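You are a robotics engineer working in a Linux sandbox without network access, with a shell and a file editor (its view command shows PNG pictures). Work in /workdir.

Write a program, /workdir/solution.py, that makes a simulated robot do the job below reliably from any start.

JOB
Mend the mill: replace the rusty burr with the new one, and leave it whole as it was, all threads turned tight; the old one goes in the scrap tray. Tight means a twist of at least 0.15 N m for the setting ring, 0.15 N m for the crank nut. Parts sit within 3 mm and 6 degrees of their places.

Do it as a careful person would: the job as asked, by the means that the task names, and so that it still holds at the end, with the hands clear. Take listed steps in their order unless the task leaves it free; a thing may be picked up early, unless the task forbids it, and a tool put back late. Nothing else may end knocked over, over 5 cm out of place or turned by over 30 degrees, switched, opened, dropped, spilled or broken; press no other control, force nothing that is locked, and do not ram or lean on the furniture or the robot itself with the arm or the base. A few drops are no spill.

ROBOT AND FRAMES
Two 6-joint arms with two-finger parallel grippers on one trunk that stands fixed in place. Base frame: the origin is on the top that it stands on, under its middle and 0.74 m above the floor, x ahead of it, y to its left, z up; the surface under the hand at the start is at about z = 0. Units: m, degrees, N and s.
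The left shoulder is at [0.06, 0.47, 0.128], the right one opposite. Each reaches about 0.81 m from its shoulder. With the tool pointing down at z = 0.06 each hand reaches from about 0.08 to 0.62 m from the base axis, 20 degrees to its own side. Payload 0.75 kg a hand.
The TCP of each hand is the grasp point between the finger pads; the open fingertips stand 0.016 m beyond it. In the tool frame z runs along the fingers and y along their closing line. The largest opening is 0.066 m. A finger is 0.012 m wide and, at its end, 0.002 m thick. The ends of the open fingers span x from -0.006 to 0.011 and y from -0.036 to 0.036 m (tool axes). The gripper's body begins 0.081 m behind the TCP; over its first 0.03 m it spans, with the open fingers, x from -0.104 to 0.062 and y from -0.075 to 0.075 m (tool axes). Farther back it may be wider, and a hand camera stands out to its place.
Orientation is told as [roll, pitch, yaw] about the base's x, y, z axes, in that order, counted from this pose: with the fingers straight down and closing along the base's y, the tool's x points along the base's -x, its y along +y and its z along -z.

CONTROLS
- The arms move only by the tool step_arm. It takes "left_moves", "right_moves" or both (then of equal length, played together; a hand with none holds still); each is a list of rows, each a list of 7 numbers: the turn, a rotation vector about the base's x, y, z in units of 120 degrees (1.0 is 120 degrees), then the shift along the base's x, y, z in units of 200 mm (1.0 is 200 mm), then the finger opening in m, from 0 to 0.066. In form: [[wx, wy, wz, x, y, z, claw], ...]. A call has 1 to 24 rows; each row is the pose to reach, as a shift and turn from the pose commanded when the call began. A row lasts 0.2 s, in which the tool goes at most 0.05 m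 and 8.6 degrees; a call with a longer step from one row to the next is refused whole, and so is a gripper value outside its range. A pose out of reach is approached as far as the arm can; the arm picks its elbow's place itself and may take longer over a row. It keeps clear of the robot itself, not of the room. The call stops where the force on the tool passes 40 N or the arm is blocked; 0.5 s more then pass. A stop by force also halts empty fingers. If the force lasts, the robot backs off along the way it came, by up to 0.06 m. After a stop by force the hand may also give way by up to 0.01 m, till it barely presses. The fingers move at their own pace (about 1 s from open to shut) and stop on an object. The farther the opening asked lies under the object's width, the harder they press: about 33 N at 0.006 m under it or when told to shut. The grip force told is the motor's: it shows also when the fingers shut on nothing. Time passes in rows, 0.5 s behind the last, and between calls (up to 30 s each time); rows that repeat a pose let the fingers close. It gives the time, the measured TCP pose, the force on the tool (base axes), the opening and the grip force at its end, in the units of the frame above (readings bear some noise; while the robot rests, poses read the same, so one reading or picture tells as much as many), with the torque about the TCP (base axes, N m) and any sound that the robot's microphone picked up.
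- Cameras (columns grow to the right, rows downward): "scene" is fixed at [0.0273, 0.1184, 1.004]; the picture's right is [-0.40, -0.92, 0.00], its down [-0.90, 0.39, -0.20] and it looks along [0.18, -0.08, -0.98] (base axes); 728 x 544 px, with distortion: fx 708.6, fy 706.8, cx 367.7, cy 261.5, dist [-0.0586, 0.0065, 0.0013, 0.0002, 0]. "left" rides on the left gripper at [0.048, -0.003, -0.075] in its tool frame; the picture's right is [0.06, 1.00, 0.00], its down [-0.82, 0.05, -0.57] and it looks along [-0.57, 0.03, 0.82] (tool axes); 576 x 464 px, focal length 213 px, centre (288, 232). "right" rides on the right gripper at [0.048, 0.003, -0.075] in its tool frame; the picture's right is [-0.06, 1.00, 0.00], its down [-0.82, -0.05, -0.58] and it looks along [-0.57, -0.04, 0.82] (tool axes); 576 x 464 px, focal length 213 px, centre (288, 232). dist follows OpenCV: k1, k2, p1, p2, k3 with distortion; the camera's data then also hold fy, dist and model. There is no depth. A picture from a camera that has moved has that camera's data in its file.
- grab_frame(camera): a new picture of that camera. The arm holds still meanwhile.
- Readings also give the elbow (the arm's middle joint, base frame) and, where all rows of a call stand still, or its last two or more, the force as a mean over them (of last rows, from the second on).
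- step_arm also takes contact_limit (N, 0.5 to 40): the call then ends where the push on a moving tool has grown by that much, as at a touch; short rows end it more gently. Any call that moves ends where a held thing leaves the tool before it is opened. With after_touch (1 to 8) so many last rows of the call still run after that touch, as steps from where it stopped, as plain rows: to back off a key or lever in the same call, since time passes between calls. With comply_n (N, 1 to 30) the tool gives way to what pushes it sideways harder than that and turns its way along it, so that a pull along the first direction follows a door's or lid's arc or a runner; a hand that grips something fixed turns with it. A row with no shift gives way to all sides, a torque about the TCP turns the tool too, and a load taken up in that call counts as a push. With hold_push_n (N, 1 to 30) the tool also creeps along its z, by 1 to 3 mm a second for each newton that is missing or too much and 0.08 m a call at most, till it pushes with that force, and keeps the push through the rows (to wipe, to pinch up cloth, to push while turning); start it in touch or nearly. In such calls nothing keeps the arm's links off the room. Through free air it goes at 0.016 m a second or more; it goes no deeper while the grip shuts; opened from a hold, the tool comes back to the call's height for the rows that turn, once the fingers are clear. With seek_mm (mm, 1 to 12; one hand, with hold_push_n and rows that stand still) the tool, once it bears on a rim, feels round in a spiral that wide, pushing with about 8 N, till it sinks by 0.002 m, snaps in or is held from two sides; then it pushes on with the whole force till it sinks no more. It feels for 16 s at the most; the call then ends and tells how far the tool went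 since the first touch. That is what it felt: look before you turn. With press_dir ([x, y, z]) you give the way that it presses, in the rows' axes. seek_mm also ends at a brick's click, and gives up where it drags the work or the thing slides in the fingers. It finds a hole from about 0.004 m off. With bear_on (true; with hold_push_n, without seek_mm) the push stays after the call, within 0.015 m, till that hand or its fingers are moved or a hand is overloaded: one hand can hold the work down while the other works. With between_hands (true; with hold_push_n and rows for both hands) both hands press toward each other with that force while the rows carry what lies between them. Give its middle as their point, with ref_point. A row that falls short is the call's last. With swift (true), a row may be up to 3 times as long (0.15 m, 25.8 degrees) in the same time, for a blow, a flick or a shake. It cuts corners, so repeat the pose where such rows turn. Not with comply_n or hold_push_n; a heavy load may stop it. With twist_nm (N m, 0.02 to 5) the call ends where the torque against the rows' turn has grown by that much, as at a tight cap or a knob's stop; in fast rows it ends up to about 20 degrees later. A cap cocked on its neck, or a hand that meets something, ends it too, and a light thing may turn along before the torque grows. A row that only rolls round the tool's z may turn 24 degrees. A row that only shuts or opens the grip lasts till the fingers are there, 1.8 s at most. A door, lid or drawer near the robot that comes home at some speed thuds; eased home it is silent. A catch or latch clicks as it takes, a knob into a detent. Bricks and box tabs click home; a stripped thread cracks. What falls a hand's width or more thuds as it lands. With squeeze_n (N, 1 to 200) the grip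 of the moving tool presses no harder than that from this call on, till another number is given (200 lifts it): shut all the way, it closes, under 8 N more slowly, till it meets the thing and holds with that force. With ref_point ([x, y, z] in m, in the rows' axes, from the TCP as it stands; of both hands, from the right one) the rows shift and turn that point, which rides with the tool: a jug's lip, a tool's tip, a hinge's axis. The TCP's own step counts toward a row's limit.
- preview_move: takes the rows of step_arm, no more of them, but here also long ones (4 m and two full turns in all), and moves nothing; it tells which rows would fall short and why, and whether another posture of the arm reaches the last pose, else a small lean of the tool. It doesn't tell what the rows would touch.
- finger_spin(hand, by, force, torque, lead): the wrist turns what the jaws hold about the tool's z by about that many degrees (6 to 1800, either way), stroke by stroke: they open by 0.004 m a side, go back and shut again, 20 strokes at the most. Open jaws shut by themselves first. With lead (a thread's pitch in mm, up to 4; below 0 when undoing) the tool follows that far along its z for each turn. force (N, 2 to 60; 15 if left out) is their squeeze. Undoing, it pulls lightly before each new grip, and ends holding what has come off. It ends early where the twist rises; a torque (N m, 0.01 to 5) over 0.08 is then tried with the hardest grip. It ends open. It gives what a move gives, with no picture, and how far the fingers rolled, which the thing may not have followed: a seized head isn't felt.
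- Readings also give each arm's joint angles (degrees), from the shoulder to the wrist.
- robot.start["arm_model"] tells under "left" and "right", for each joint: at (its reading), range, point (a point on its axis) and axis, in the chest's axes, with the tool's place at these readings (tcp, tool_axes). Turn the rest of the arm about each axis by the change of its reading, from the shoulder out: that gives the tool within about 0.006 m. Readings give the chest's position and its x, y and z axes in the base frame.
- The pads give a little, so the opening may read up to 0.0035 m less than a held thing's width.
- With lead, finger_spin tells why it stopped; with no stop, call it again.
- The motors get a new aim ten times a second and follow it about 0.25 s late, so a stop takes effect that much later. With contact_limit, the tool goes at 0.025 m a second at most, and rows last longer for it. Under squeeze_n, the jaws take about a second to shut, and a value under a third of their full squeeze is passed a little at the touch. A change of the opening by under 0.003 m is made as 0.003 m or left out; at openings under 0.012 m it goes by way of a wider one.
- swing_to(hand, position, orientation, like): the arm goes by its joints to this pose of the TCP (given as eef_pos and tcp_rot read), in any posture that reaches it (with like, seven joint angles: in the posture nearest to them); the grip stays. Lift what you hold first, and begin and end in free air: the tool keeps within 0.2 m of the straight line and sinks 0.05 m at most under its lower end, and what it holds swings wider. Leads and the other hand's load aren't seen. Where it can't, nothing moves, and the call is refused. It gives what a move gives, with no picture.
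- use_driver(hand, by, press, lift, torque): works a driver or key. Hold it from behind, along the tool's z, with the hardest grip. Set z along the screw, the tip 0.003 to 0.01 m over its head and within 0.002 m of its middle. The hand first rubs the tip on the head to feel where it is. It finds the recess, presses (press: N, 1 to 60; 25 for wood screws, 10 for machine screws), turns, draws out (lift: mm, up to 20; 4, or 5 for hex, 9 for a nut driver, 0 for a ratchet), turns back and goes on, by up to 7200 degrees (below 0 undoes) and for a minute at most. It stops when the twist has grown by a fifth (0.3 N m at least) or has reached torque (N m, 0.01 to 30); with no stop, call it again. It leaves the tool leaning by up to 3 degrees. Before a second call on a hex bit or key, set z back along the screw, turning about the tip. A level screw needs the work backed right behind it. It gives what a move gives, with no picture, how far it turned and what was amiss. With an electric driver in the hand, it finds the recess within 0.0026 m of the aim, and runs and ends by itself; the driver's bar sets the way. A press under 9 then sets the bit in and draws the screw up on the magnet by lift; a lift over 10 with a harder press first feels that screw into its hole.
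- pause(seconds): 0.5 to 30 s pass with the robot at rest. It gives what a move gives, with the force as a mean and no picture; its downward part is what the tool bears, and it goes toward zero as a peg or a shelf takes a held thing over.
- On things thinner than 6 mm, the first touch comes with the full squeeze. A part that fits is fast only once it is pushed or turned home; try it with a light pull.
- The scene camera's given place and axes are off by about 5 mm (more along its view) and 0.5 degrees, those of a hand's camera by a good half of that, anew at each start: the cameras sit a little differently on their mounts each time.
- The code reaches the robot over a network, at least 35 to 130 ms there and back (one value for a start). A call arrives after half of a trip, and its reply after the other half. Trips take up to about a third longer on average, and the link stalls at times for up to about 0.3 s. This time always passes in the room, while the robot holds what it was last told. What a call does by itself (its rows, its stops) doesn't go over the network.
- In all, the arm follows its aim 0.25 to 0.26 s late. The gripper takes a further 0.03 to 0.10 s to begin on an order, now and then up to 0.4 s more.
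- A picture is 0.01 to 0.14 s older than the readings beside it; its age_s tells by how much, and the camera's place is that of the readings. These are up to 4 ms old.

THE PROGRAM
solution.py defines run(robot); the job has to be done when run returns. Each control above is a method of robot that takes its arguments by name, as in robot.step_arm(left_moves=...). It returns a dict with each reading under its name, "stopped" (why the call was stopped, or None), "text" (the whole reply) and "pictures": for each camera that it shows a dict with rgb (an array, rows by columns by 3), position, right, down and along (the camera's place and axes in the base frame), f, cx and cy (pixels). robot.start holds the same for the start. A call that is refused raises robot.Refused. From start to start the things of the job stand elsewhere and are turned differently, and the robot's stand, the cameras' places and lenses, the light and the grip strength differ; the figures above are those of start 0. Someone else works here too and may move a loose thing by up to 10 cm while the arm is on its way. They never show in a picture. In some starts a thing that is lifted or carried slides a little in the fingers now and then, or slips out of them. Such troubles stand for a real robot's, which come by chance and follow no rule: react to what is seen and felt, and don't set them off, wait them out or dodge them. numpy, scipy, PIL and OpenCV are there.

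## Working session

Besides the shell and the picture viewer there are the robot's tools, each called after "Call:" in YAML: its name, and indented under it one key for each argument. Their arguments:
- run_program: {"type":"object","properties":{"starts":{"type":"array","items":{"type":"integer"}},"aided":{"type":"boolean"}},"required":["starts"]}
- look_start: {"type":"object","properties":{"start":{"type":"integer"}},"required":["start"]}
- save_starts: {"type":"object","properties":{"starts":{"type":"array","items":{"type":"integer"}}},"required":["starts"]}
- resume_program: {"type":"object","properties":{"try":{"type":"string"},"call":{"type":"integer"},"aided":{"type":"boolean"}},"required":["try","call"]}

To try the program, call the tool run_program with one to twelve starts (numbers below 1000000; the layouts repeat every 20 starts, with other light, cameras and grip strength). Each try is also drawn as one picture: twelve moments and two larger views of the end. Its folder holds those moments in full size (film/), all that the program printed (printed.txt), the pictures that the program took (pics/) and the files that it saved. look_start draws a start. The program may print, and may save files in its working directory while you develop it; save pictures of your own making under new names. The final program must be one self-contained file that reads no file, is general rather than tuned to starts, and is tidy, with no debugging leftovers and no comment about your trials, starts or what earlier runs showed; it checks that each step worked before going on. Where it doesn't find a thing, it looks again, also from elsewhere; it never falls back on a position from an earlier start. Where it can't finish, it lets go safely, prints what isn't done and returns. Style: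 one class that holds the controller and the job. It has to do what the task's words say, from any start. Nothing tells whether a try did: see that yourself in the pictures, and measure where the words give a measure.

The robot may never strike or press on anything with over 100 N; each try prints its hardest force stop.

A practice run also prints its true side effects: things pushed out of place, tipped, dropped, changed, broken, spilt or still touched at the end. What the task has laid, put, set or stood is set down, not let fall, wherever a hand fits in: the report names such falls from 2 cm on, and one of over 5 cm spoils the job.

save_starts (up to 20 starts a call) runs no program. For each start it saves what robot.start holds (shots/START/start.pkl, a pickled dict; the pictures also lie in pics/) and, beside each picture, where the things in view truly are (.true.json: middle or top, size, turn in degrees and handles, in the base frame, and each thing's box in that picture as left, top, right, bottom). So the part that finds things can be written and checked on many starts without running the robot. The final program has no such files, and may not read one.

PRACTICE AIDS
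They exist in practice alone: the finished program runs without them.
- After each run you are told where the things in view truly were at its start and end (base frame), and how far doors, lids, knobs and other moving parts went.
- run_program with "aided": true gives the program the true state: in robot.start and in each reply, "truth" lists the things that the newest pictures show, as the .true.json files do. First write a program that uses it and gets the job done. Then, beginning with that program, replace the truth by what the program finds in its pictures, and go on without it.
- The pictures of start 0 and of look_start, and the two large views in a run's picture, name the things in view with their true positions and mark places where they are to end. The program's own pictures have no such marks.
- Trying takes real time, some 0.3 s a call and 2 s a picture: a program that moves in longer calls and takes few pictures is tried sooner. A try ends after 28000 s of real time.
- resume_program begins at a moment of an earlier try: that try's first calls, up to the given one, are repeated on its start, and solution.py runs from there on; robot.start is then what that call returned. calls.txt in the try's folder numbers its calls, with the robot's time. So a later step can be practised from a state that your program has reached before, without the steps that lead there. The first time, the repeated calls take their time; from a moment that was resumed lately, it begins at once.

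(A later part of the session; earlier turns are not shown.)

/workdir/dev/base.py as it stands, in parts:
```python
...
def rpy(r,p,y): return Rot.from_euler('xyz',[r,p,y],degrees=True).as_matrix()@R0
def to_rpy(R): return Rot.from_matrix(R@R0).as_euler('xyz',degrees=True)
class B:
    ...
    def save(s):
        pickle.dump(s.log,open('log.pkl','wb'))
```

View /workdir/v/a.png

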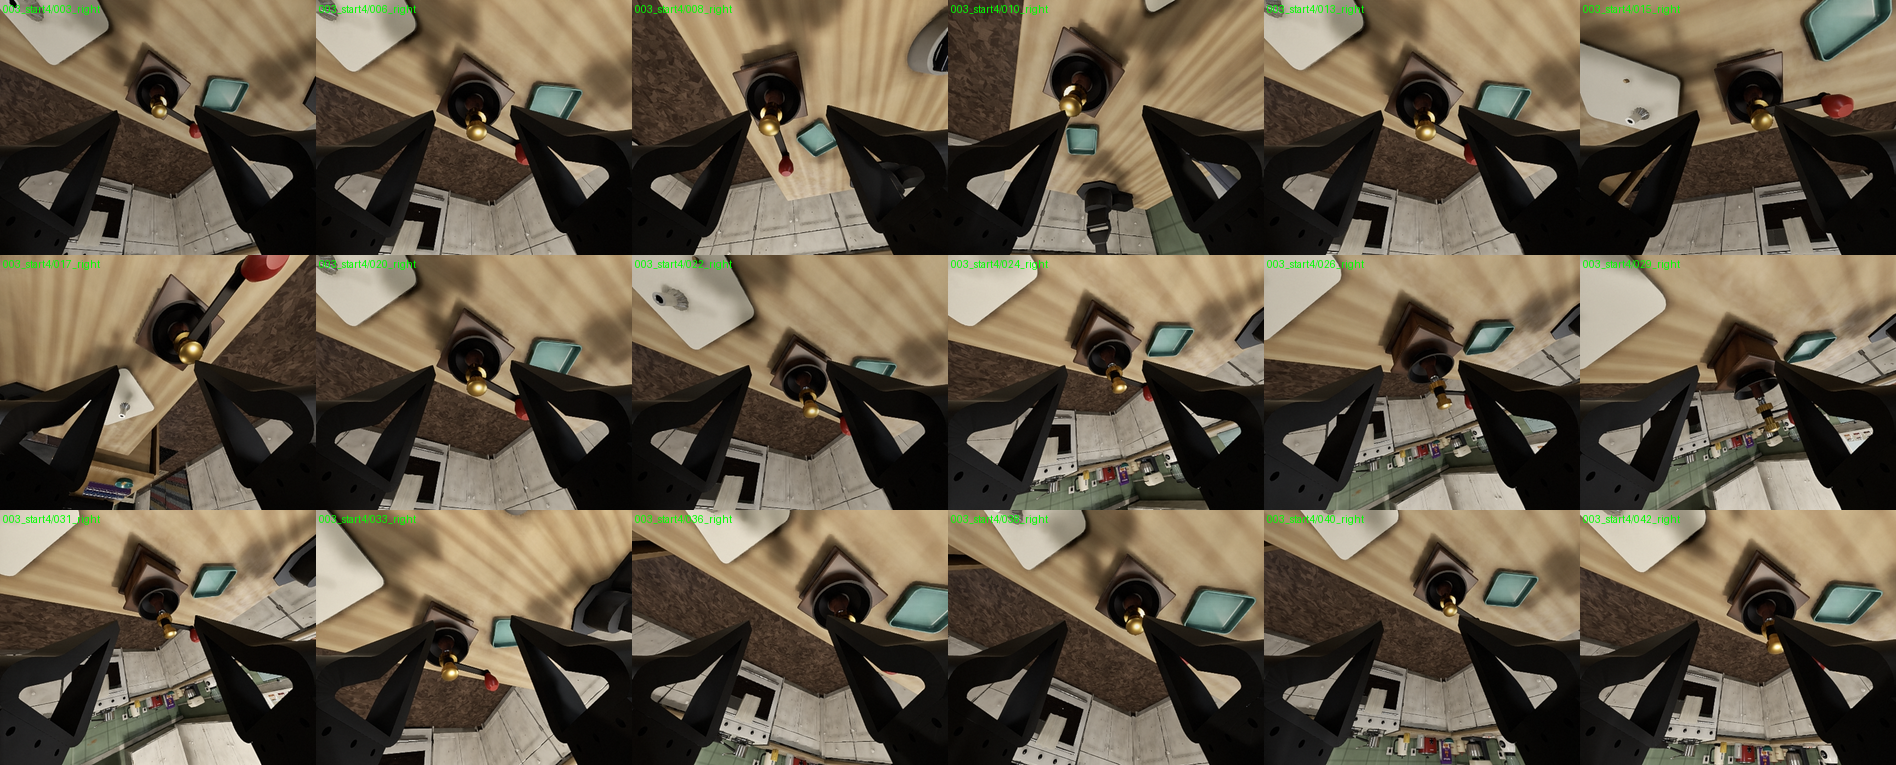

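```bash
cd /workdir; cat > dev/q.py <<'EOF'
import sys,pickle; sys.path.insert(0,'dev')
from base import *
np.set_printoptions(precision=1,suppress=True,linewidth=200)
for run in sys.argv[1:]:
  L=pickle.load(open(f'runs/{run}/log.pkl','rb'))
  for e in L:
    h=e['cam']; r=e['read']; p,R=e['cmd'][h]
    print(h[0],p*1000,(np.array(r[h+'_eef_pos'])-p)*1000,to_rpy(R),Rot.from_matrix(rpy(*r[h+'_tcp_rot'])@R.T).as_rotvec(degrees=True),r[h+'_joint angles'],r['stopped'])
EOF
python3 dev/q.py 003_start4
```

```text
r [341. -11. 260.] [-25.5 -26.    3. ] [ 0.   0.  58.5] [ -0.4   0.6 -23.6] [59.3, 43.5, 0.0, 14.7, 0.6, 122.4, 24.7] None
r [341. -11. 215.] [-25.  -24.3  -7.1] [ 0.   0.  58.5] [ -1.7   1.2 -23.7] [59.3, 34.4, 0.0, 43.0, 0.6, 104.6, 24.5] None
r [341. -11. 215.] [-25.7 -23.5  -7. ] [  0.    0.  103.5] [ -1.4   1.4 -23.6] [59.3, 34.2, 0.0, 43.3, 0.9, 104.2, -20.5] None
r [341. -11. 215.] [-26.1 -26.3   0.9] [  0.    0.  148.5] [ -1.6   1.2 -23.6] [59.3, 34.2, 0.0, 41.7, 0.6, 106.0, -65.6] None
r [341. -11. 215.] [-23.7 -25.3  -9. ] [ 0.   0.  58.5] [ -1.2   1.  -23.4] [59.1, 33.5, 0.0, 44.8, 0.5, 103.1, 24.1] None
r [341. -11. 215.] [-23.8 -25.2  -7.8] [ 0.   0.  13.5] [ -1.2   0.4 -23.3] [59.4, 33.5, 0.0, 44.7, -0.1, 103.1, 69.1] None
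r [341. -11. 215.] [-25.1 -25.3  -3.5] [  0.    0.  -31.5] [ -1.4  -0.3 -23.4] [59.7, 33.5, 0.0, 43.9, -0.7, 103.9, 114.4] None
r [341. -11. 215.] [-26.2 -25.5  -6.7] [ 0.   0.  58.5] [ -1.4   0.9 -23.4] [59.4, 33.4, 0.0, 44.7, 0.4, 103.5, 24.3] None
r [309.7 -62.2 220. ] [-24.5 -25.   -4.6] [ 0.   0.  58.5] [ -1.2   1.  -23.5] [59.3, 18.2, 0.0, 67.9, 0.5, 95.5, 24.2] None
r [309.7 -62.2 220. ] [-24.5 -26.1  -2.2] [  0.  -20.   58.5] [  3.2   7.9 -22.1] [59.3, 3.8, 0.0, 89.4, 0.4, 68.1, 24.2] None
r [299.2 -79.2 170. ] [-25.6 -26.    0.9] [  0.  -30.   58.5] [  5.4  10.8 -20.5] [59.7, -4.0, 0.0, 110.6, -0.2, 44.4, 24.8] None
r [288.8 -96.3 120. ] [-28.  -27.1   1.3] [  0.  -35.   58.5] [  6.3  12.3 -18.7] [59.9, -6.3, 0.0, 125.4, -0.1, 26.8, 24.4] None
r [299.2 -79.2 220. ] [-27.7 -28.9   3.8] [  0.  -30.   58.5] [  5.8  10.7 -20.5] [59.7, -6.9, 0.0, 103.7, -0.2, 53.7, 24.9] None
r [282.7 -10.5 220. ] [-25.7 -26.9   3.4] [15.   0.  58.5] [ -5.2   3.7 -22.7] [59.0, 23.7, 0.0, 59.3, 15.7, 96.9, 25.9] None
r [368.  -62.7 220. ] [-25.8 -24.9   3. ] [-15.    0.   58.5] [  5.2  -2.2 -22.9] [59.5, 24.2, 0.0, 58.2, -14.3, 98.0, 22.6] None
r [361.9  23.1 230. ] [-22.6 -74.   -0.9] [-0.  15.  58.5] [  2.1 -15.9 -22.1] [59.5, 45.0, 0.0, 19.9, -9.4, 121.4, 20.1] None
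r [341. -11. 300.] [-19.8 -71.4 -10.9] [ 0.   0.  58.5] [  4.1  -9.9 -24.3] [59.4, 19.9, 0.0, 51.4, -8.1, 101.6, 23.1] None
r [341. -11. 215.] [-21.1 -73.2 -10.9] [-0.   0.  58.5] [  4.1  -9.9 -24.3] [59.4, 16.1, 0.0, 73.8, -8.1, 83.2, 25.7] None
l [341. -11. 260.] [-14.   53.9   2.6] [  0.    0.  -59.7] [-0.1  0.9  9.7] [57.6, 43.0, 0.0, 15.7, 1.0, 121.6, 8.1] None
l [341. -11. 215.] [-13.6  52.3  -8.3] [  0.    0.  -59.7] [1.  1.6 9.7] [57.7, 34.1, 0.0, 43.7, 0.9, 103.8, 7.8] None
l [341. -11. 215.] [-12.3  53.   -7.3] [  0.    0.  -14.7] [0.8 0.7 9.5] [57.8, 33.6, 0.0, 44.4, 0.3, 103.1, 52.6] None
l [341. -11. 215.] [-13.3  53.6  -5.6] [ 0.   0.  30.3] [1.2 0.1 9.1] [58.1, 33.5, 0.0, 44.1, -0.5, 103.5, 97.4] None
l [341. -11. 215.] [-15.2  53.1  -2.2] [  0.    0.  -59.7] [0.6 1.2 9.4] [57.8, 33.5, 0.0, 43.6, 0.8, 104.0, 7.7] None
l [341. -11. 215.] [-16.   54.3   2.9] [   0.     0.  -104.7] [0.6 1.6 9.7] [57.7, 33.6, 0.0, 42.5, 1.2, 105.2, -37.1] None
l [341. -11. 215.] [-14.1  53.7   2.1] [   0.     0.  -149.7] [1.3 1.5 9.5] [57.7, 34.8, 0.0, 40.5, 0.8, 106.6, -82.3] None
l [341. -11. 215.] [-13.3  51.7  -9.1] [  0.    0.  -59.7] [0.9 1.6 9. ] [57.7, 34.3, 0.0, 43.5, 1.0, 103.8, 7.1] None
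l [310.7  40.8 220. ] [-14.4  49.7  -4.3] [  0.    0.  -59.7] [0.6 1.4 9.4] [57.7, 18.5, 0.0, 67.3, 1.0, 95.4, 7.4] None
l [310.7  40.8 220. ] [-13.3  51.2  -3. ] [  0.  -20.  -59.7] [-0.8  3.9  8.6] [57.2, 4.5, 0.0, 88.7, 1.6, 68.2, 6.3] None
l [300.6  58.1 170. ] [-14.8  51.6   0.4] [ -0.  -30.  -59.7] [-1.9  5.1  7.8] [56.9, -3.5, 0.0, 110.3, 3.2, 44.2, 4.7] None
l [290.6  75.3 120. ] [-15.3  54.   -0.2] [  0.  -35.  -59.7] [-2.4  5.6  7.4] [56.4, -5.7, 0.0, 125.2, 6.0, 26.4, 1.4] None
l [300.6  58.1 220. ] [-16.   57.    0.8] [ -0.  -30.  -59.7] [-2.4  4.8  7.8] [56.5, -6.8, 0.0, 104.2, 3.0, 53.1, 4.8] None
l [369.   40.1 220. ] [-15.6  55.8   2.6] [ 15.    0.  -59.7] [-2.1 -0.3  8.9] [57.8, 23.6, 0.0, 59.3, -14.3, 96.8, 5.5] None
l [282.7 -10.3 220. ] [-14.7  52.8   1.9] [-15.    0.  -59.7] [2.2 1.7 9.1] [57.7, 24.3, 0.0, 58.4, 15.5, 97.9, 9.5] None
l [361.2 -45.5 230. ] [-58.6  72.7  -2.1] [  0.   15.  -59.7] [-10.3   2.7  10.5] [57.7, 47.1, 0.0, 16.2, 10.9, 123.4, 12.9] None
l [341. -11. 300.] [-57.4  69.6 -11.9] [  0.    0.  -59.7] [-10.2   5.2   8.4] [57.5, 20.4, 0.0, 51.0, 9.6, 101.9, 8.7] None
l [341. -11. 215.] [-59.2  71.9 -11.3] [  0.    0.  -59.7] [-10.1   5.2   8.3] [57.5, 16.4, 0.0, 73.5, 9.4, 83.7, 5.6] None
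```

```bash
cd /workdir; cat > dev/z.py <<'EOF'
import sys,numpy as np,cv2
from PIL import Image, ImageDraw
# z.py out cols size gamma file:cx,cy,r ...
out,cols,sz,g=sys.argv[1],int(sys.argv[2]),int(sys.argv[3]),float(sys.argv[4]); it=sys.argv[5:]
W=Image.new('RGB',(sz*cols,sz*((len(it)+cols-1)//cols)))
for k,s in enumerate(it):
    f,c=s.split(':'); cx,cy,r=[int(x) for x in c.split(',')]
    im=Image.open(f).convert('RGB').crop((cx-r,cy-r,cx+r,cy+r))
    im=Image.fromarray((255*(np.array(im)/255.)**g).astype(np.uint8)).resize((sz,sz),Image.BICUBIC)
    ImageDraw.Draw(im).text((3,3),f.split('/')[-1]+' '+c,fill=(0,255,0))
    W.paste(im,((k%cols)*sz,(k//cols)*sz))
W.save(out)
EOF
python3 dev/z.py v/a.png 2 800 0.6 runs/003_start4/pics/006_right.png:285,180,90 runs/003_start4/pics/026_right.png:290,180,100 runs/003_start4/pics/028_right.png:300,215,110 runs/003_start4/pics/017_right.png:330,130,100
```

```text
Traceback (most recent call last):
  File "/workdir/dev/z.py", line 8, in <module>
    im=Image.open(f).convert('RGB').crop((cx-r,cy-r,cx+r,cy+r))
       ~~~~~~~~~~^^^
FileNotFoundError: [Errno 2] No such file or directory: 'runs/003_start4/pics/028_right.png'
```

View /workdir/v/a.png

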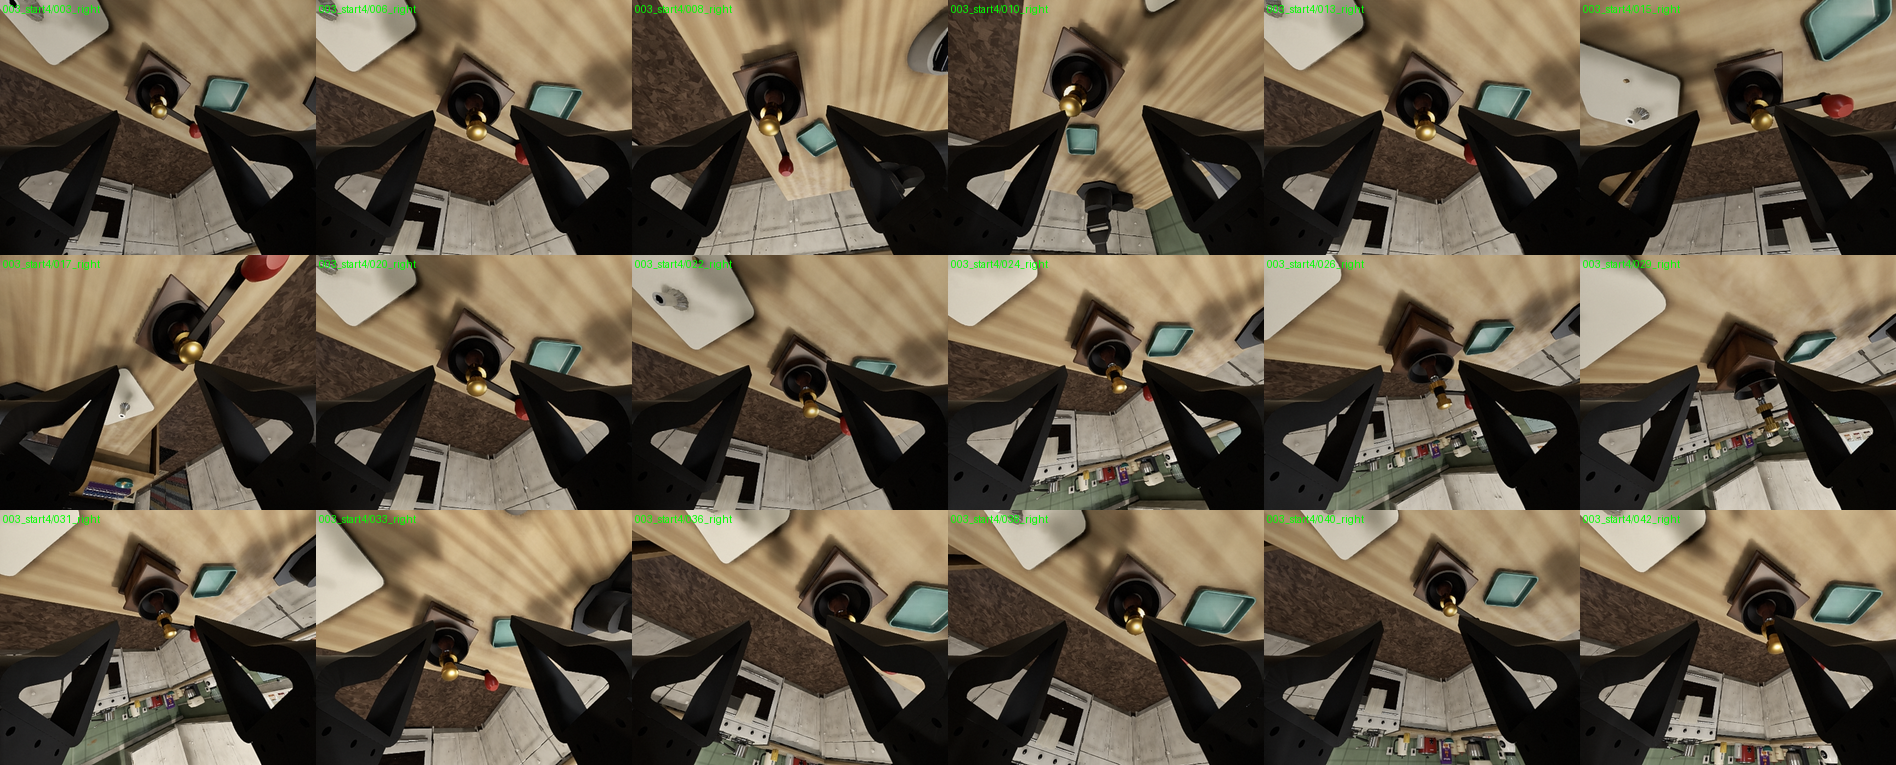

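```bash
cd /workdir; python3 dev/z.py v/a.png 3 600 0.6 runs/003_start4/pics/006_right.png:285,180,90 runs/003_start4/pics/026_right.png:290,180,100 runs/003_start4/pics/029_right.png:300,215,110 && echo ok
```

```text
ok
```

View /workdir/v/a.png

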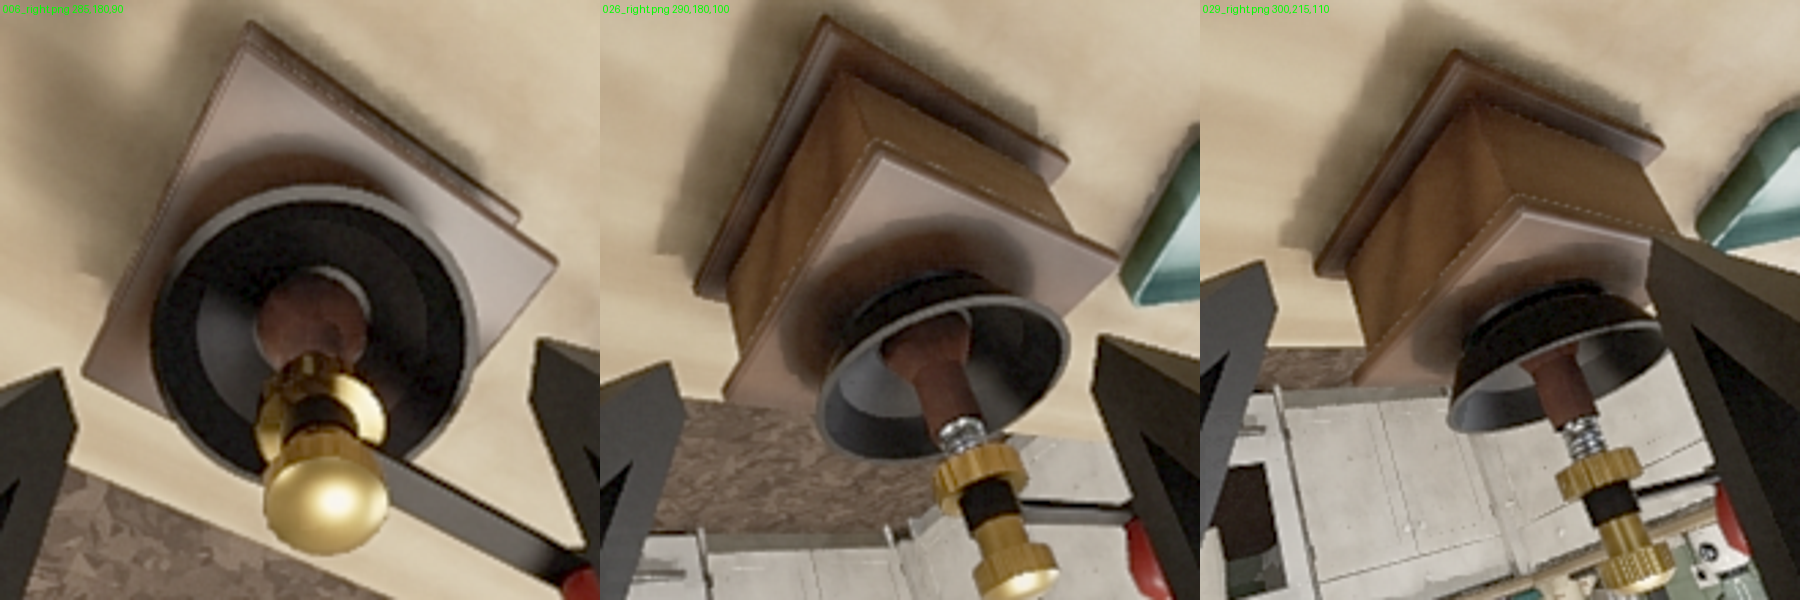

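```bash
cd /workdir; cat > dev/fit.py <<'EOF'
import numpy as np, cv2, pickle, sys
from scipy.spatial.transform import Rotation as Rot
from scipy.optimize import least_squares
from scipy.ndimage import map_coordinates
sys.path.insert(0,'/workdir/dev')
from base import *
def camof(p):
    R=np.array([p['right'],p['down'],p['along']]).T; u,_,vt=np.linalg.svd(R)
    return np.array(p['position']),u@vt
def proj(P,c,R,p):
    q=(P-c)@R; x=q[...,0]/q[...,2]; y=q[...,1]/q[...,2]
    if 'dist' in p:
        k1,k2,p1,p2,k3=p['dist']; r2=x*x+y*y; g=1+k1*r2+k2*r2*r2+k3*r2**3
        x,y=x*g+2*p1*x*y+p2*(r2+2*x*x),y*g+p1*(r2+2*y*y)+2*p2*x*y
    return np.stack([p['f']*x+p['cx']-.5,p.get('fy',p['f'])*y+p['cy']-.5],-1)
A=np.linspace(0,2*np.pi,48,endpoint=False)
def box(a,z0,z1): return np.array([[sx*a,sy*a,z] for sx in(-1,1) for sy in(-1,1) for z in(z0,z1)])
def lathe(prof,x=0): return np.concatenate([np.c_[x+r*np.cos(A),r*np.sin(A),np.full(len(A),z)] for r,z in prof])
G=dict(zb0=0.0008,zb=0.007,ab=0.049,at=0.055,zt0=0.062,zt=0.068,ri=0.041,ro=0.044,zr=0.098,rn=0.012,zn0=0.159,zn1=0.168,rr=0.015,kx=0.082,kr=0.012,kz=0.166,ab0=0.06)
def parts(g):
    return dict(base=box(g['ab0'],g['zb0'],g['zb']),body=box(g['ab'],g['zb'],g['zt0']),top=box(g['at'],g['zt0'],g['zt']),
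      bowl=lathe([(g['ro'],g['zr']),(0.036,0.082),(0.025,0.07)]),inner=lathe([(g['ri'],g['zr'])]),
      burr=lathe([(.0095,.09),(.0095,.112),(.008,.127)]),
      ring=lathe([(g['rr'],.127),(g['rr'],.137)]),hub=lathe([(.009,.137),(.009,.16)]),
      nut=lathe([(g['rn'],g['zn0']),(g['rn'],g['zn1']),(0.008,g['zn1']+.0025),(0.001,.172)]),
      arm=np.array([[x,y,z] for x in(0,.09) for y in(-.006,.006) for z in(.144,.149)]),
      knob=lathe([(.006,.149),(g['kr'],g['kz']-.002),(g['kr'],g['kz']+.002),(.006,.177)],g['kx']))
OCC=dict(base=['body','top','bowl','ring','nut','arm','knob','hub'],body=['top','bowl','base'],top=['bowl','ring','nut','arm','knob','hub','body','base'],bowl=['ring','nut','arm','knob','hub','burr'],inner=['ring','nut','arm','knob','hub','burr'],ring=['nut','hub','arm'],nut=['ring','knob'])
POL=dict(base=1,body=1,top=1,bowl=1,inner=1,ring=0,nut=0)
def samples(PP,c,R,p,names):
    uv={k:proj(v,c,R,p).astype(np.float32) for k,v in PP.items()}
    hull={k:cv2.convexHull(v,returnPoints=False)[:,0] for k,v in uv.items()}
    out=[]
    for k in names:
        h=hull[k]; a=uv[k][h]; b=np.roll(a,-1,0); L=np.linalg.norm(b-a,axis=1); cum=np.r_[0,np.cumsum(L)]
        for s in np.arange(1,cum[-1],2.5):
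            i=np.searchsorted(cum,s)-1; t=(s-cum[i])/L[i]
            if k in('base','top','body') and (min(t,1-t)*L[i]<3): continue
            d=(b[i]-a[i])/L[i]; n=np.array([d[1],-d[0]])
            x=proj(PP[k][h[i]]*(1-t)+PP[k][h[(i+1)%len(h)]]*t,c,R,p)
            if any(cv2.pointPolygonTest(uv[o][hull[o]],(float(x[0]),float(x[1])),True)>-2.5 for o in OCC[k]): continue
            if k=='bowl' and max(h[i],h[(i+1)%len(h)])>=48: continue
            out.append((k,h[i],h[(i+1)%len(h)],t,x,n))
    return out
def fingers(p):
    g=cv2.GaussianBlur(p['rgb'].astype(np.float32),(0,0),1)
    m=np.zeros(g.shape[:2],np.uint8)
    cv2.fillPoly(m,[np.array([[0,190],[150,190],[222,172],[230,205],[150,464],[0,464]]),np.array([[576,190],[430,185],[355,168],[352,205],[430,464],[576,464]])],1)
    return m
def search(img,S,rng):
    x=np.array([s[4] for s in S]);n=np.array([s[5] for s in S]); ts=np.arange(-rng-1,rng+1.01,.25)
    tn=np.c_[-n[:,1],n[:,0]]
    pr=0
    for o in(-1,0,1):
        P=x[:,None]+ts[None,:,None]*n[:,None]+o*tn[:,None]
        pr=pr+np.stack([map_coordinates(img[...,ch],[P[...,1],P[...,0]],order=1,mode='nearest') for ch in range(3)],-1)/3
    d=pr[:,6:]-pr[:,:-6]; tt=ts[3:-3]
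    pol=np.array([POL[s[0]] for s in S])
    mag=np.where(pol[:,None]==1,d.mean(-1),np.linalg.norm(d,axis=-1)/1.7)
    mag=mag*np.exp(-.5*(tt/(rng*1.0))**2)**.5
    i=np.clip(mag.argmax(1),2,len(tt)-3); r=np.arange(len(S))
    a,b,c=mag[r,i-2],mag[r,i],mag[r,i+2]
    off=tt[i]+np.clip(.5*(a-c)/np.minimum(a-2*b+c,-1e-6),-1,1)*.5
    return x+off[:,None]*n,n,b
def pts(PP,S): return np.array([PP[k][i]*(1-t)+PP[k][j]*t for k,i,j,t,_,_ in S])
def move(c,R,x): return c+x[:3],Rot.from_rotvec(x[3:]).as_matrix()@R
NAMES=['base','body','top','bowl','inner','ring','nut']
def measure(g,c,R,p,rng,mask):
    PP=parts(g); S=samples(PP,c,R,p,NAMES)
    H,W=p['rgb'].shape[:2]
    S=[s for s in S if 3<s[4][0]<W-4 and 3<s[4][1]<H-4 and not mask[int(s[4][1]),int(s[4][0])]]
    y,n,m=search(p['rgb'].astype(np.float32),S,rng); ok=m>7
    return [s for s,o in zip(S,ok) if o],y[ok],n[ok]
def coarse(g,c,R,p,mask):
    S=samples(parts(g),c,R,p,['base','top','inner','bowl']); im=np.log(cv2.GaussianBlur(p['rgb'].astype(np.float32).mean(2),(0,0),2)+15)
    gx=cv2.Sobel(im,-1,1,0)/8;gy=cv2.Sobel(im,-1,0,1)/8; nr=np.hypot(gx,gy)+.03; gx,gy=gx/nr*(1-mask),gy/nr*(1-mask)
    gx,gy=np.pad(gx,300),np.pad(gy,300); sc=0;r=45
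    for s in S:
        u,v=np.round(s[4]).astype(int)+300
        sc=sc+gx[v-r:v+r+1,u-r:u+r+1]*s[5][0]+gy[v-r:v+r+1,u-r:u+r+1]*s[5][1]
    dv,du=np.array(np.unravel_index(sc.argmax(),sc.shape))-r
    P=pts(parts(g),S); x=np.array([s[4] for s in S])+[du,dv]
    f=lambda z:np.r_[(proj(P,*move(c,R,z),p)-x).ravel()/20,z[:3]/.01,z[3:]/.06]
    return move(c,R,least_squares(f,np.zeros(6)).x)
def refine(g,c,R,p,mask,rngs=(8,5,3,2,2)):
    for rng in rngs:
        S,y,n=measure(g,c,R,p,rng,mask); P=pts(parts(g),S)
        f=lambda z:np.r_[((proj(P,*move(c,R,z),p)-y)*n).sum(1),z[:3]/.01,z[3:]/.06]
        o=least_squares(f,np.zeros(6),loss='cauchy',f_scale=rng/4,x_scale=[.001]*3+[.005]*3); c,R=move(c,R,o.x)
    return c,R,np.median(np.abs(o.fun[:-6])),len(S)
def draw(g,c,R,p,sz=450):
    PP=parts(g); S=samples(PP,c,R,p,NAMES); x=np.array([s[4] for s in S]); m=(x.min(0)+x.max(0))/2; r=(x.max(0)-x.min(0)).max()*.55; k=sz/2/r
    M=np.array([[k,0,sz/2-k*m[0]],[0,k,sz/2-k*m[1]]]); im=cv2.warpAffine((255*(p['rgb']/255.)**.6).astype(np.uint8),M,(sz,sz),flags=cv2.INTER_CUBIC)
    for q in x: cv2.circle(im,tuple(int(16*v) for v in M@[*q,1]),16,(0,255,0),-1,cv2.LINE_AA,4)
    return im
def load(run):
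    L=pickle.load(open(f'/workdir/runs/{run}/log.pkl','rb'))
    for e in L:
        t=e['truth']; t=t['things'] if isinstance(t,dict) else t
        for b in t:
            if b['name']=='spice mill box': T=np.array([*b['centre'][:2],0]),Rot.from_euler('z',b['yaw'],degrees=True).as_matrix()
        e['T']=T; c,R=camof(e['pic']); e['c0'],e['R0']=T[1].T@(c-T[0]),T[1].T@R; e['run']=run
    return L
def mont(ims,cols,out):
    while len(ims)%cols: ims.append(ims[0]*0)
    cv2.imwrite(out,np.vstack([np.hstack(ims[i:i+cols]) for i in range(0,len(ims),cols)])[...,::-1])
if __name__=='__main__':
    L=load('003_start0')+load('003_start4'); g=dict(G)
    for e in L:
        e['mask']=fingers(e['pic']); e['c'],e['R']=coarse(g,e['c0'],e['R0'],e['pic'],e['mask'])
    free=['zb','ab','at','zt0','zt','ri','ro','zr','rn','zn0','zn1','rr']
    for it,rng in enumerate([6,5,4,3,2,2,2]):
        for e in L: e['c'],e['R'],e['res'],e['n']=refine(g,e['c'],e['R'],e['pic'],e['mask'],(8,5,rng) if it<3 else (rng,))
        H=np.eye(len(free))/.003**2;gr=np.zeros(len(free)); 
        for e in L:
            if e['res']>(2 if it<3 else .5): continue
            S,y,n=measure(g,e['c'],e['R'],e['pic'],rng,e['mask'])
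            def f(z):
                gg=dict(g)
                for k,v in zip(free,z[6:]): gg[k]+=v
                return ((proj(pts(parts(gg),S),*move(e['c'],e['R'],z[:6]),e['pic'])-y)*n).sum(1)
            N=6+len(free); r=f(np.zeros(N)); J=np.stack([(f(np.eye(N)[i]*1e-5)-r)/1e-5 for i in range(N)],1)
            w=1/(1+(r/(rng/3))**2); HH=J.T@(J*w[:,None]); bb=J.T@(w*r); K=HH[6:,:6]@np.linalg.inv(HH[:6,:6])
            H+=HH[6:,6:]-K@HH[:6,6:]; gr+=bb[6:]-K@bb[:6]
        for k,v in zip(free,-np.linalg.solve(H,gr)): g[k]+=v
        print({k:round(g[k]*1000,2) for k in free},np.median([e['res'] for e in L]))
    print(np.round([e['res'] for e in L],2))
    pickle.dump((g,L),open('/workdir/dev/fit.pkl','wb'))
    mont([draw(g,e['c'],e['R'],e['pic']) for e in L[1::9]],4,'/workdir/v/a.png')
EOF
time python3 dev/fit.py
```

```text
{'zb': np.float64(9.76), 'ab': np.float64(50.43), 'at': np.float64(56.91), 'zt0': np.float64(61.25), 'zt': np.float64(66.77), 'ri': np.float64(44.61), 'ro': np.float64(46.3), 'zr': np.float64(98.15), 'rn': np.float64(12.45), 'zn0': np.float64(160.11), 'zn1': np.float64(169.46), 'rr': np.float64(15.32)} 0.9186797634956043
{'zb': np.float64(10.49), 'ab': np.float64(50.81), 'at': np.float64(57.74), 'zt0': np.float64(61.19), 'zt': np.float64(66.28), 'ri': np.float64(46.07), 'ro': np.float64(47.03), 'zr': np.float64(98.18), 'rn': np.float64(12.65), 'zn0': np.float64(160.93), 'zn1': np.float64(169.6), 'rr': np.float64(15.51)} 0.5487711795269288
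{'zb': np.float64(10.8), 'ab': np.float64(50.89), 'at': np.float64(57.9), 'zt0': np.float64(60.76), 'zt': np.float64(66.47), 'ri': np.float64(46.74), 'ro': np.float64(47.22), 'zr': np.float64(98.16), 'rn': np.float64(12.78), 'zn0': np.float64(161.48), 'zn1': np.float64(169.5), 'rr': np.float64(15.6)} 0.45165665905090846
{'zb': np.float64(10.99), 'ab': np.float64(50.84), 'at': np.float64(57.82), 'zt0': np.float64(60.1), 'zt': np.float64(67.05), 'ri': np.float64(47.11), 'ro': np.float64(47.31), 'zr': np.float64(98.11), 'rn': np.float64(12.86), 'zn0': np.float64(161.63), 'zn1': np.float64(169.58), 'rr': np.float64(15.62)} 0.3719904463084951
{'zb': np.float64(11.29), 'ab': np.float64(50.86), 'at': np.float64(57.73), 'zt0': np.float64(59.56), 'zt': np.float64(67.65), 'ri': np.float64(47.4), 'ro': np.float64(47.48), 'zr': np.float64(98.11), 'rn': np.float64(12.93), 'zn0': np.float64(161.7), 'zn1': np.float64(169.72), 'rr': np.float64(15.65)} 0.2695003376210438
{'zb': np.float64(11.46), 'ab': np.float64(50.88), 'at': np.float64(57.71), 'zt0': np.float64(59.39), 'zt': np.float64(67.98), 'ri': np.float64(47.61), 'ro': np.float64(47.63), 'zr': np.float64(98.07), 'rn': np.float64(12.97), 'zn0': np.float64(161.72), 'zn1': np.float64(169.83), 'rr': np.float64(15.66)} 0.23542083876399983
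{'zb': np.float64(11.49), 'ab': np.float64(50.88), 'at': np.float64(57.72), 'zt0': np.float64(59.36), 'zt': np.float64(68.1), 'ri': np.float64(47.73), 'ro': np.float64(47.74), 'zr': np.float64(97.99), 'rn': np.float64(12.99), 'zn0': np.float64(161.69), 'zn1': np.float64(169.91), 'rr': np.float64(15.66)} 0.23162049234690846
[0.12 0.16 0.14 0.14 0.16 0.46 0.17 0.17 0.37 0.29 0.26 0.17 0.22 0.3
 0.23 0.16 0.39 0.21 0.36 0.44 0.19 0.16 0.47 0.16 0.18 0.45 0.11 0.19
 0.21 0.22 0.21 0.09 0.33 0.38 0.27 0.23 0.35 0.29 0.27 0.31 0.33 0.32
 0.38 0.23 0.21 0.23 0.29 0.66 0.27 0.14 0.24 0.37 0.23 0.24 0.27 0.18
 0.21 0.15 0.22 0.4  0.26 0.22 0.14 0.29 0.24 0.3  0.3  0.16 0.17 0.1
 0.22 0.18]
real	0m54.012s
user	0m52.244s
sys	0m0.539s
```

View /workdir/v/a.png

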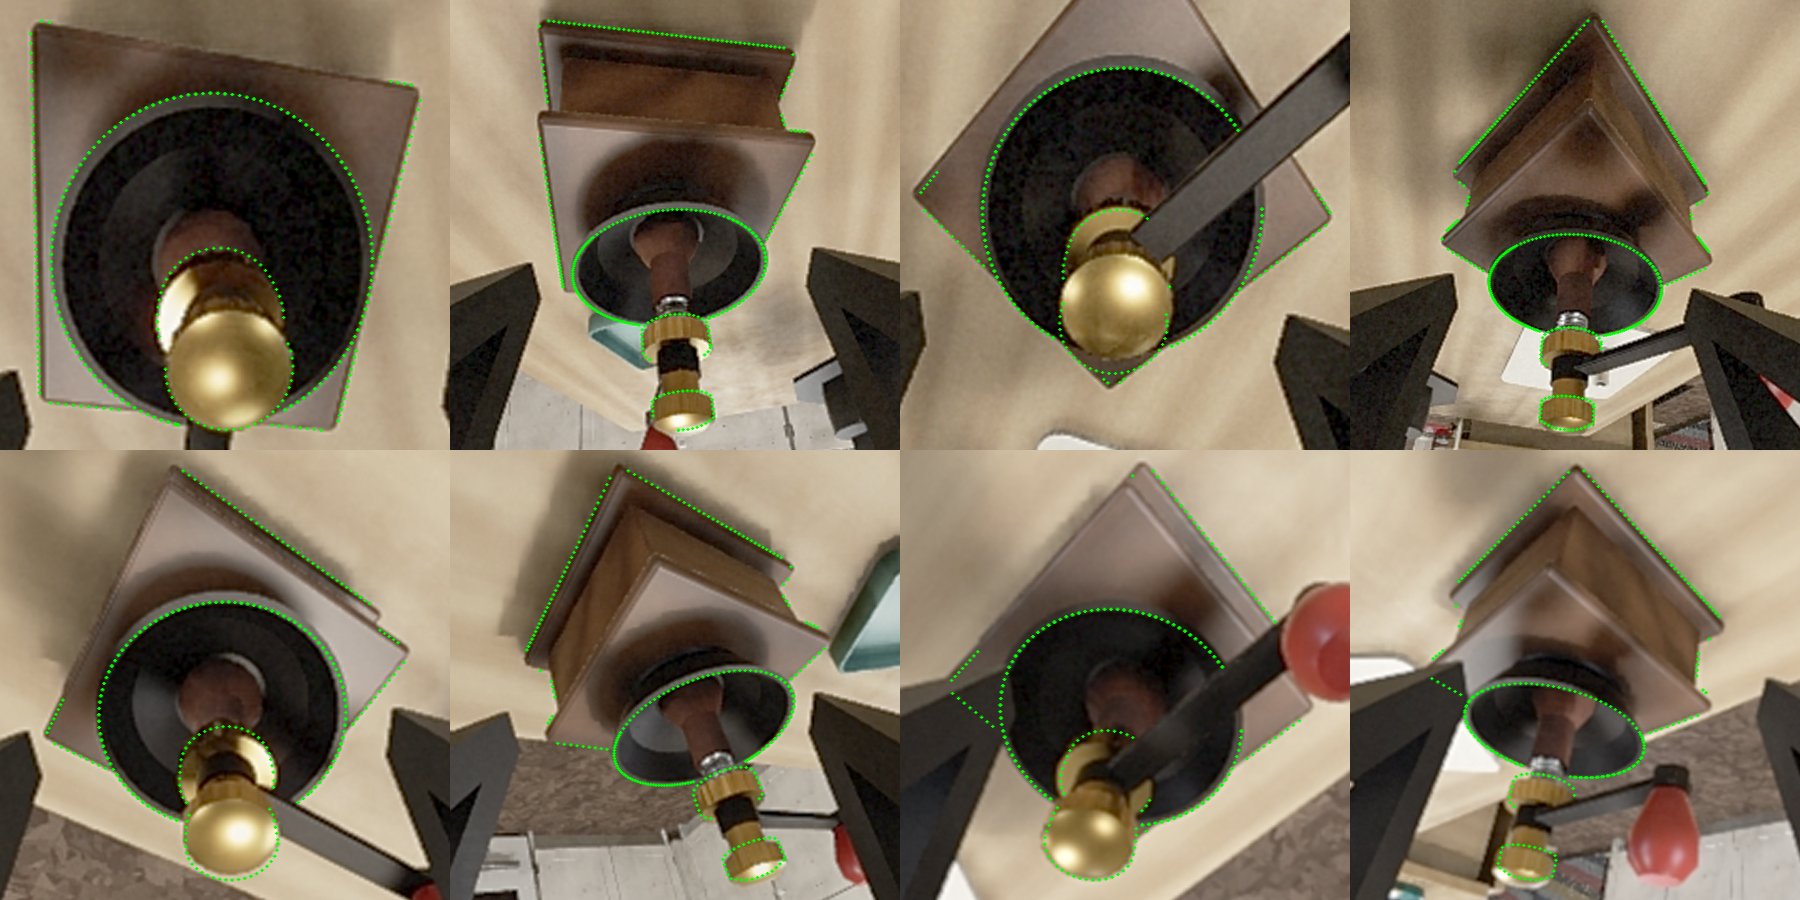

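```bash
cd /workdir; python3 - <<'EOF'
s=open('dev/fit.py').read()
s=s.replace("True)>-2.5 for o in OCC[k]): continue","True)>(0 if k in('base','top','body') and o in('base','top','body') else -2.5) for o in OCC[k]): continue")
s=s.replace("bowl=['ring','nut','arm','knob','hub','burr']","bowl=['ring','nut','arm','knob','hub','burr','top','base']")
s=s.replace("""    pol=np.array([POL[s[0]] for s in S])
""","""    pol=np.array([POL[s[0]] for s in S]); inner=np.array([s[0]=='inner' for s in S])
""")
s=s.replace("""    mag=mag*np.exp""","""    mag=np.where(inner[:,None],mag*60/(pr[:,:-6].mean(-1)+15),mag)
    mag=mag*np.exp""")
s=s.replace("G=dict(zb0=0.0008,zb=0.007,ab=0.049,at=0.055,zt0=0.062,zt=0.068,ri=0.041,ro=0.044,zr=0.098,rn=0.012,zn0=0.159,zn1=0.168,rr=0.015,kx=0.082,kr=0.012,kz=0.166,ab0=0.06)",
"G=dict(zb0=0.0008,zb=0.010,ab=0.05,at=0.056,zt0=0.061,zt=0.068,ri=0.044,ro=0.047,zr=0.098,rn=0.012,zn0=0.160,zn1=0.168,rr=0.015,kx=0.082,kr=0.012,kz=0.166,ab0=0.06)")
s=s.replace("free=['zb','ab','at','zt0','zt','ri','ro','zr','rn','zn0','zn1','rr']","free=['ab0','zb','ab','at','zt0','zt','ri','ro','zr','rn','zn0','zn1','rr']")
s=s.replace("round(g[k]*1000,2)","round(float(g[k])*1000,2)")
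open('dev/fit.py','w').write(s)
EOF
time python3 dev/fit.py
```

```text
{'ab0': 61.32, 'zb': 7.65, 'ab': 51.18, 'at': 58.24, 'zt0': 60.12, 'zt': 65.54, 'ri': 45.53, 'ro': 47.52, 'zr': 96.74, 'rn': 12.71, 'zn0': 160.9, 'zn1': 169.52, 'rr': 15.32} 0.3577787605005238
{'ab0': 61.72, 'zb': 6.22, 'ab': 51.26, 'at': 58.76, 'zt0': 60.13, 'zt': 64.4, 'ri': 45.75, 'ro': 47.71, 'zr': 96.0, 'rn': 12.86, 'zn0': 161.4, 'zn1': 169.91, 'rr': 15.37} 0.26710408786181783
{'ab0': 61.65, 'zb': 5.89, 'ab': 51.07, 'at': 58.67, 'zt0': 60.08, 'zt': 64.16, 'ri': 45.55, 'ro': 47.66, 'zr': 95.64, 'rn': 12.85, 'zn0': 161.53, 'zn1': 169.81, 'rr': 15.34} 0.22862318275001825
{'ab0': 61.43, 'zb': 6.02, 'ab': 50.89, 'at': 58.46, 'zt0': 60.08, 'zt': 64.27, 'ri': 45.25, 'ro': 47.6, 'zr': 95.44, 'rn': 12.81, 'zn0': 161.39, 'zn1': 169.65, 'rr': 15.29} 0.18497356117492242
{'ab0': 61.16, 'zb': 6.39, 'ab': 50.74, 'at': 58.18, 'zt0': 60.04, 'zt': 64.61, 'ri': 44.96, 'ro': 47.61, 'zr': 95.33, 'rn': 12.77, 'zn0': 161.26, 'zn1': 169.57, 'rr': 15.25} 0.15170757184204547
{'ab0': 61.06, 'zb': 6.54, 'ab': 50.67, 'at': 58.07, 'zt0': 59.97, 'zt': 64.74, 'ri': 44.86, 'ro': 47.66, 'zr': 95.25, 'rn': 12.75, 'zn0': 161.17, 'zn1': 169.57, 'rr': 15.25} 0.13234964001537608
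{'ab0': 61.04, 'zb': 6.57, 'ab': 50.65, 'at': 58.05, 'zt0': 59.93, 'zt': 64.77, 'ri': 44.84, 'ro': 47.7, 'zr': 95.2, 'rn': 12.74, 'zn0': 161.13, 'zn1': 169.61, 'rr': 15.26} 0.1250717900549666
[0.13 0.13 0.11 0.11 0.12 0.11 0.1  0.13 0.14 0.13 0.13 0.17 0.12 0.11
 0.1  0.12 0.14 0.15 0.08 0.07 0.12 0.13 0.07 0.08 0.07 0.07 0.12 0.11
 0.2  0.18 0.13 0.07 0.08 0.08 0.12 0.1  0.11 0.14 0.18 0.12 0.13 0.15
 0.12 0.16 0.13 0.13 0.2  0.17 0.15 0.17 0.11 0.14 0.13 0.13 0.13 0.11
 0.12 0.13 0.12 0.11 0.09 0.12 0.15 0.17 0.16 0.37 0.17 0.08 0.21 0.12
 0.17 0.12]
real	0m48.888s
user	0m48.404s
sys	0m0.323s
```

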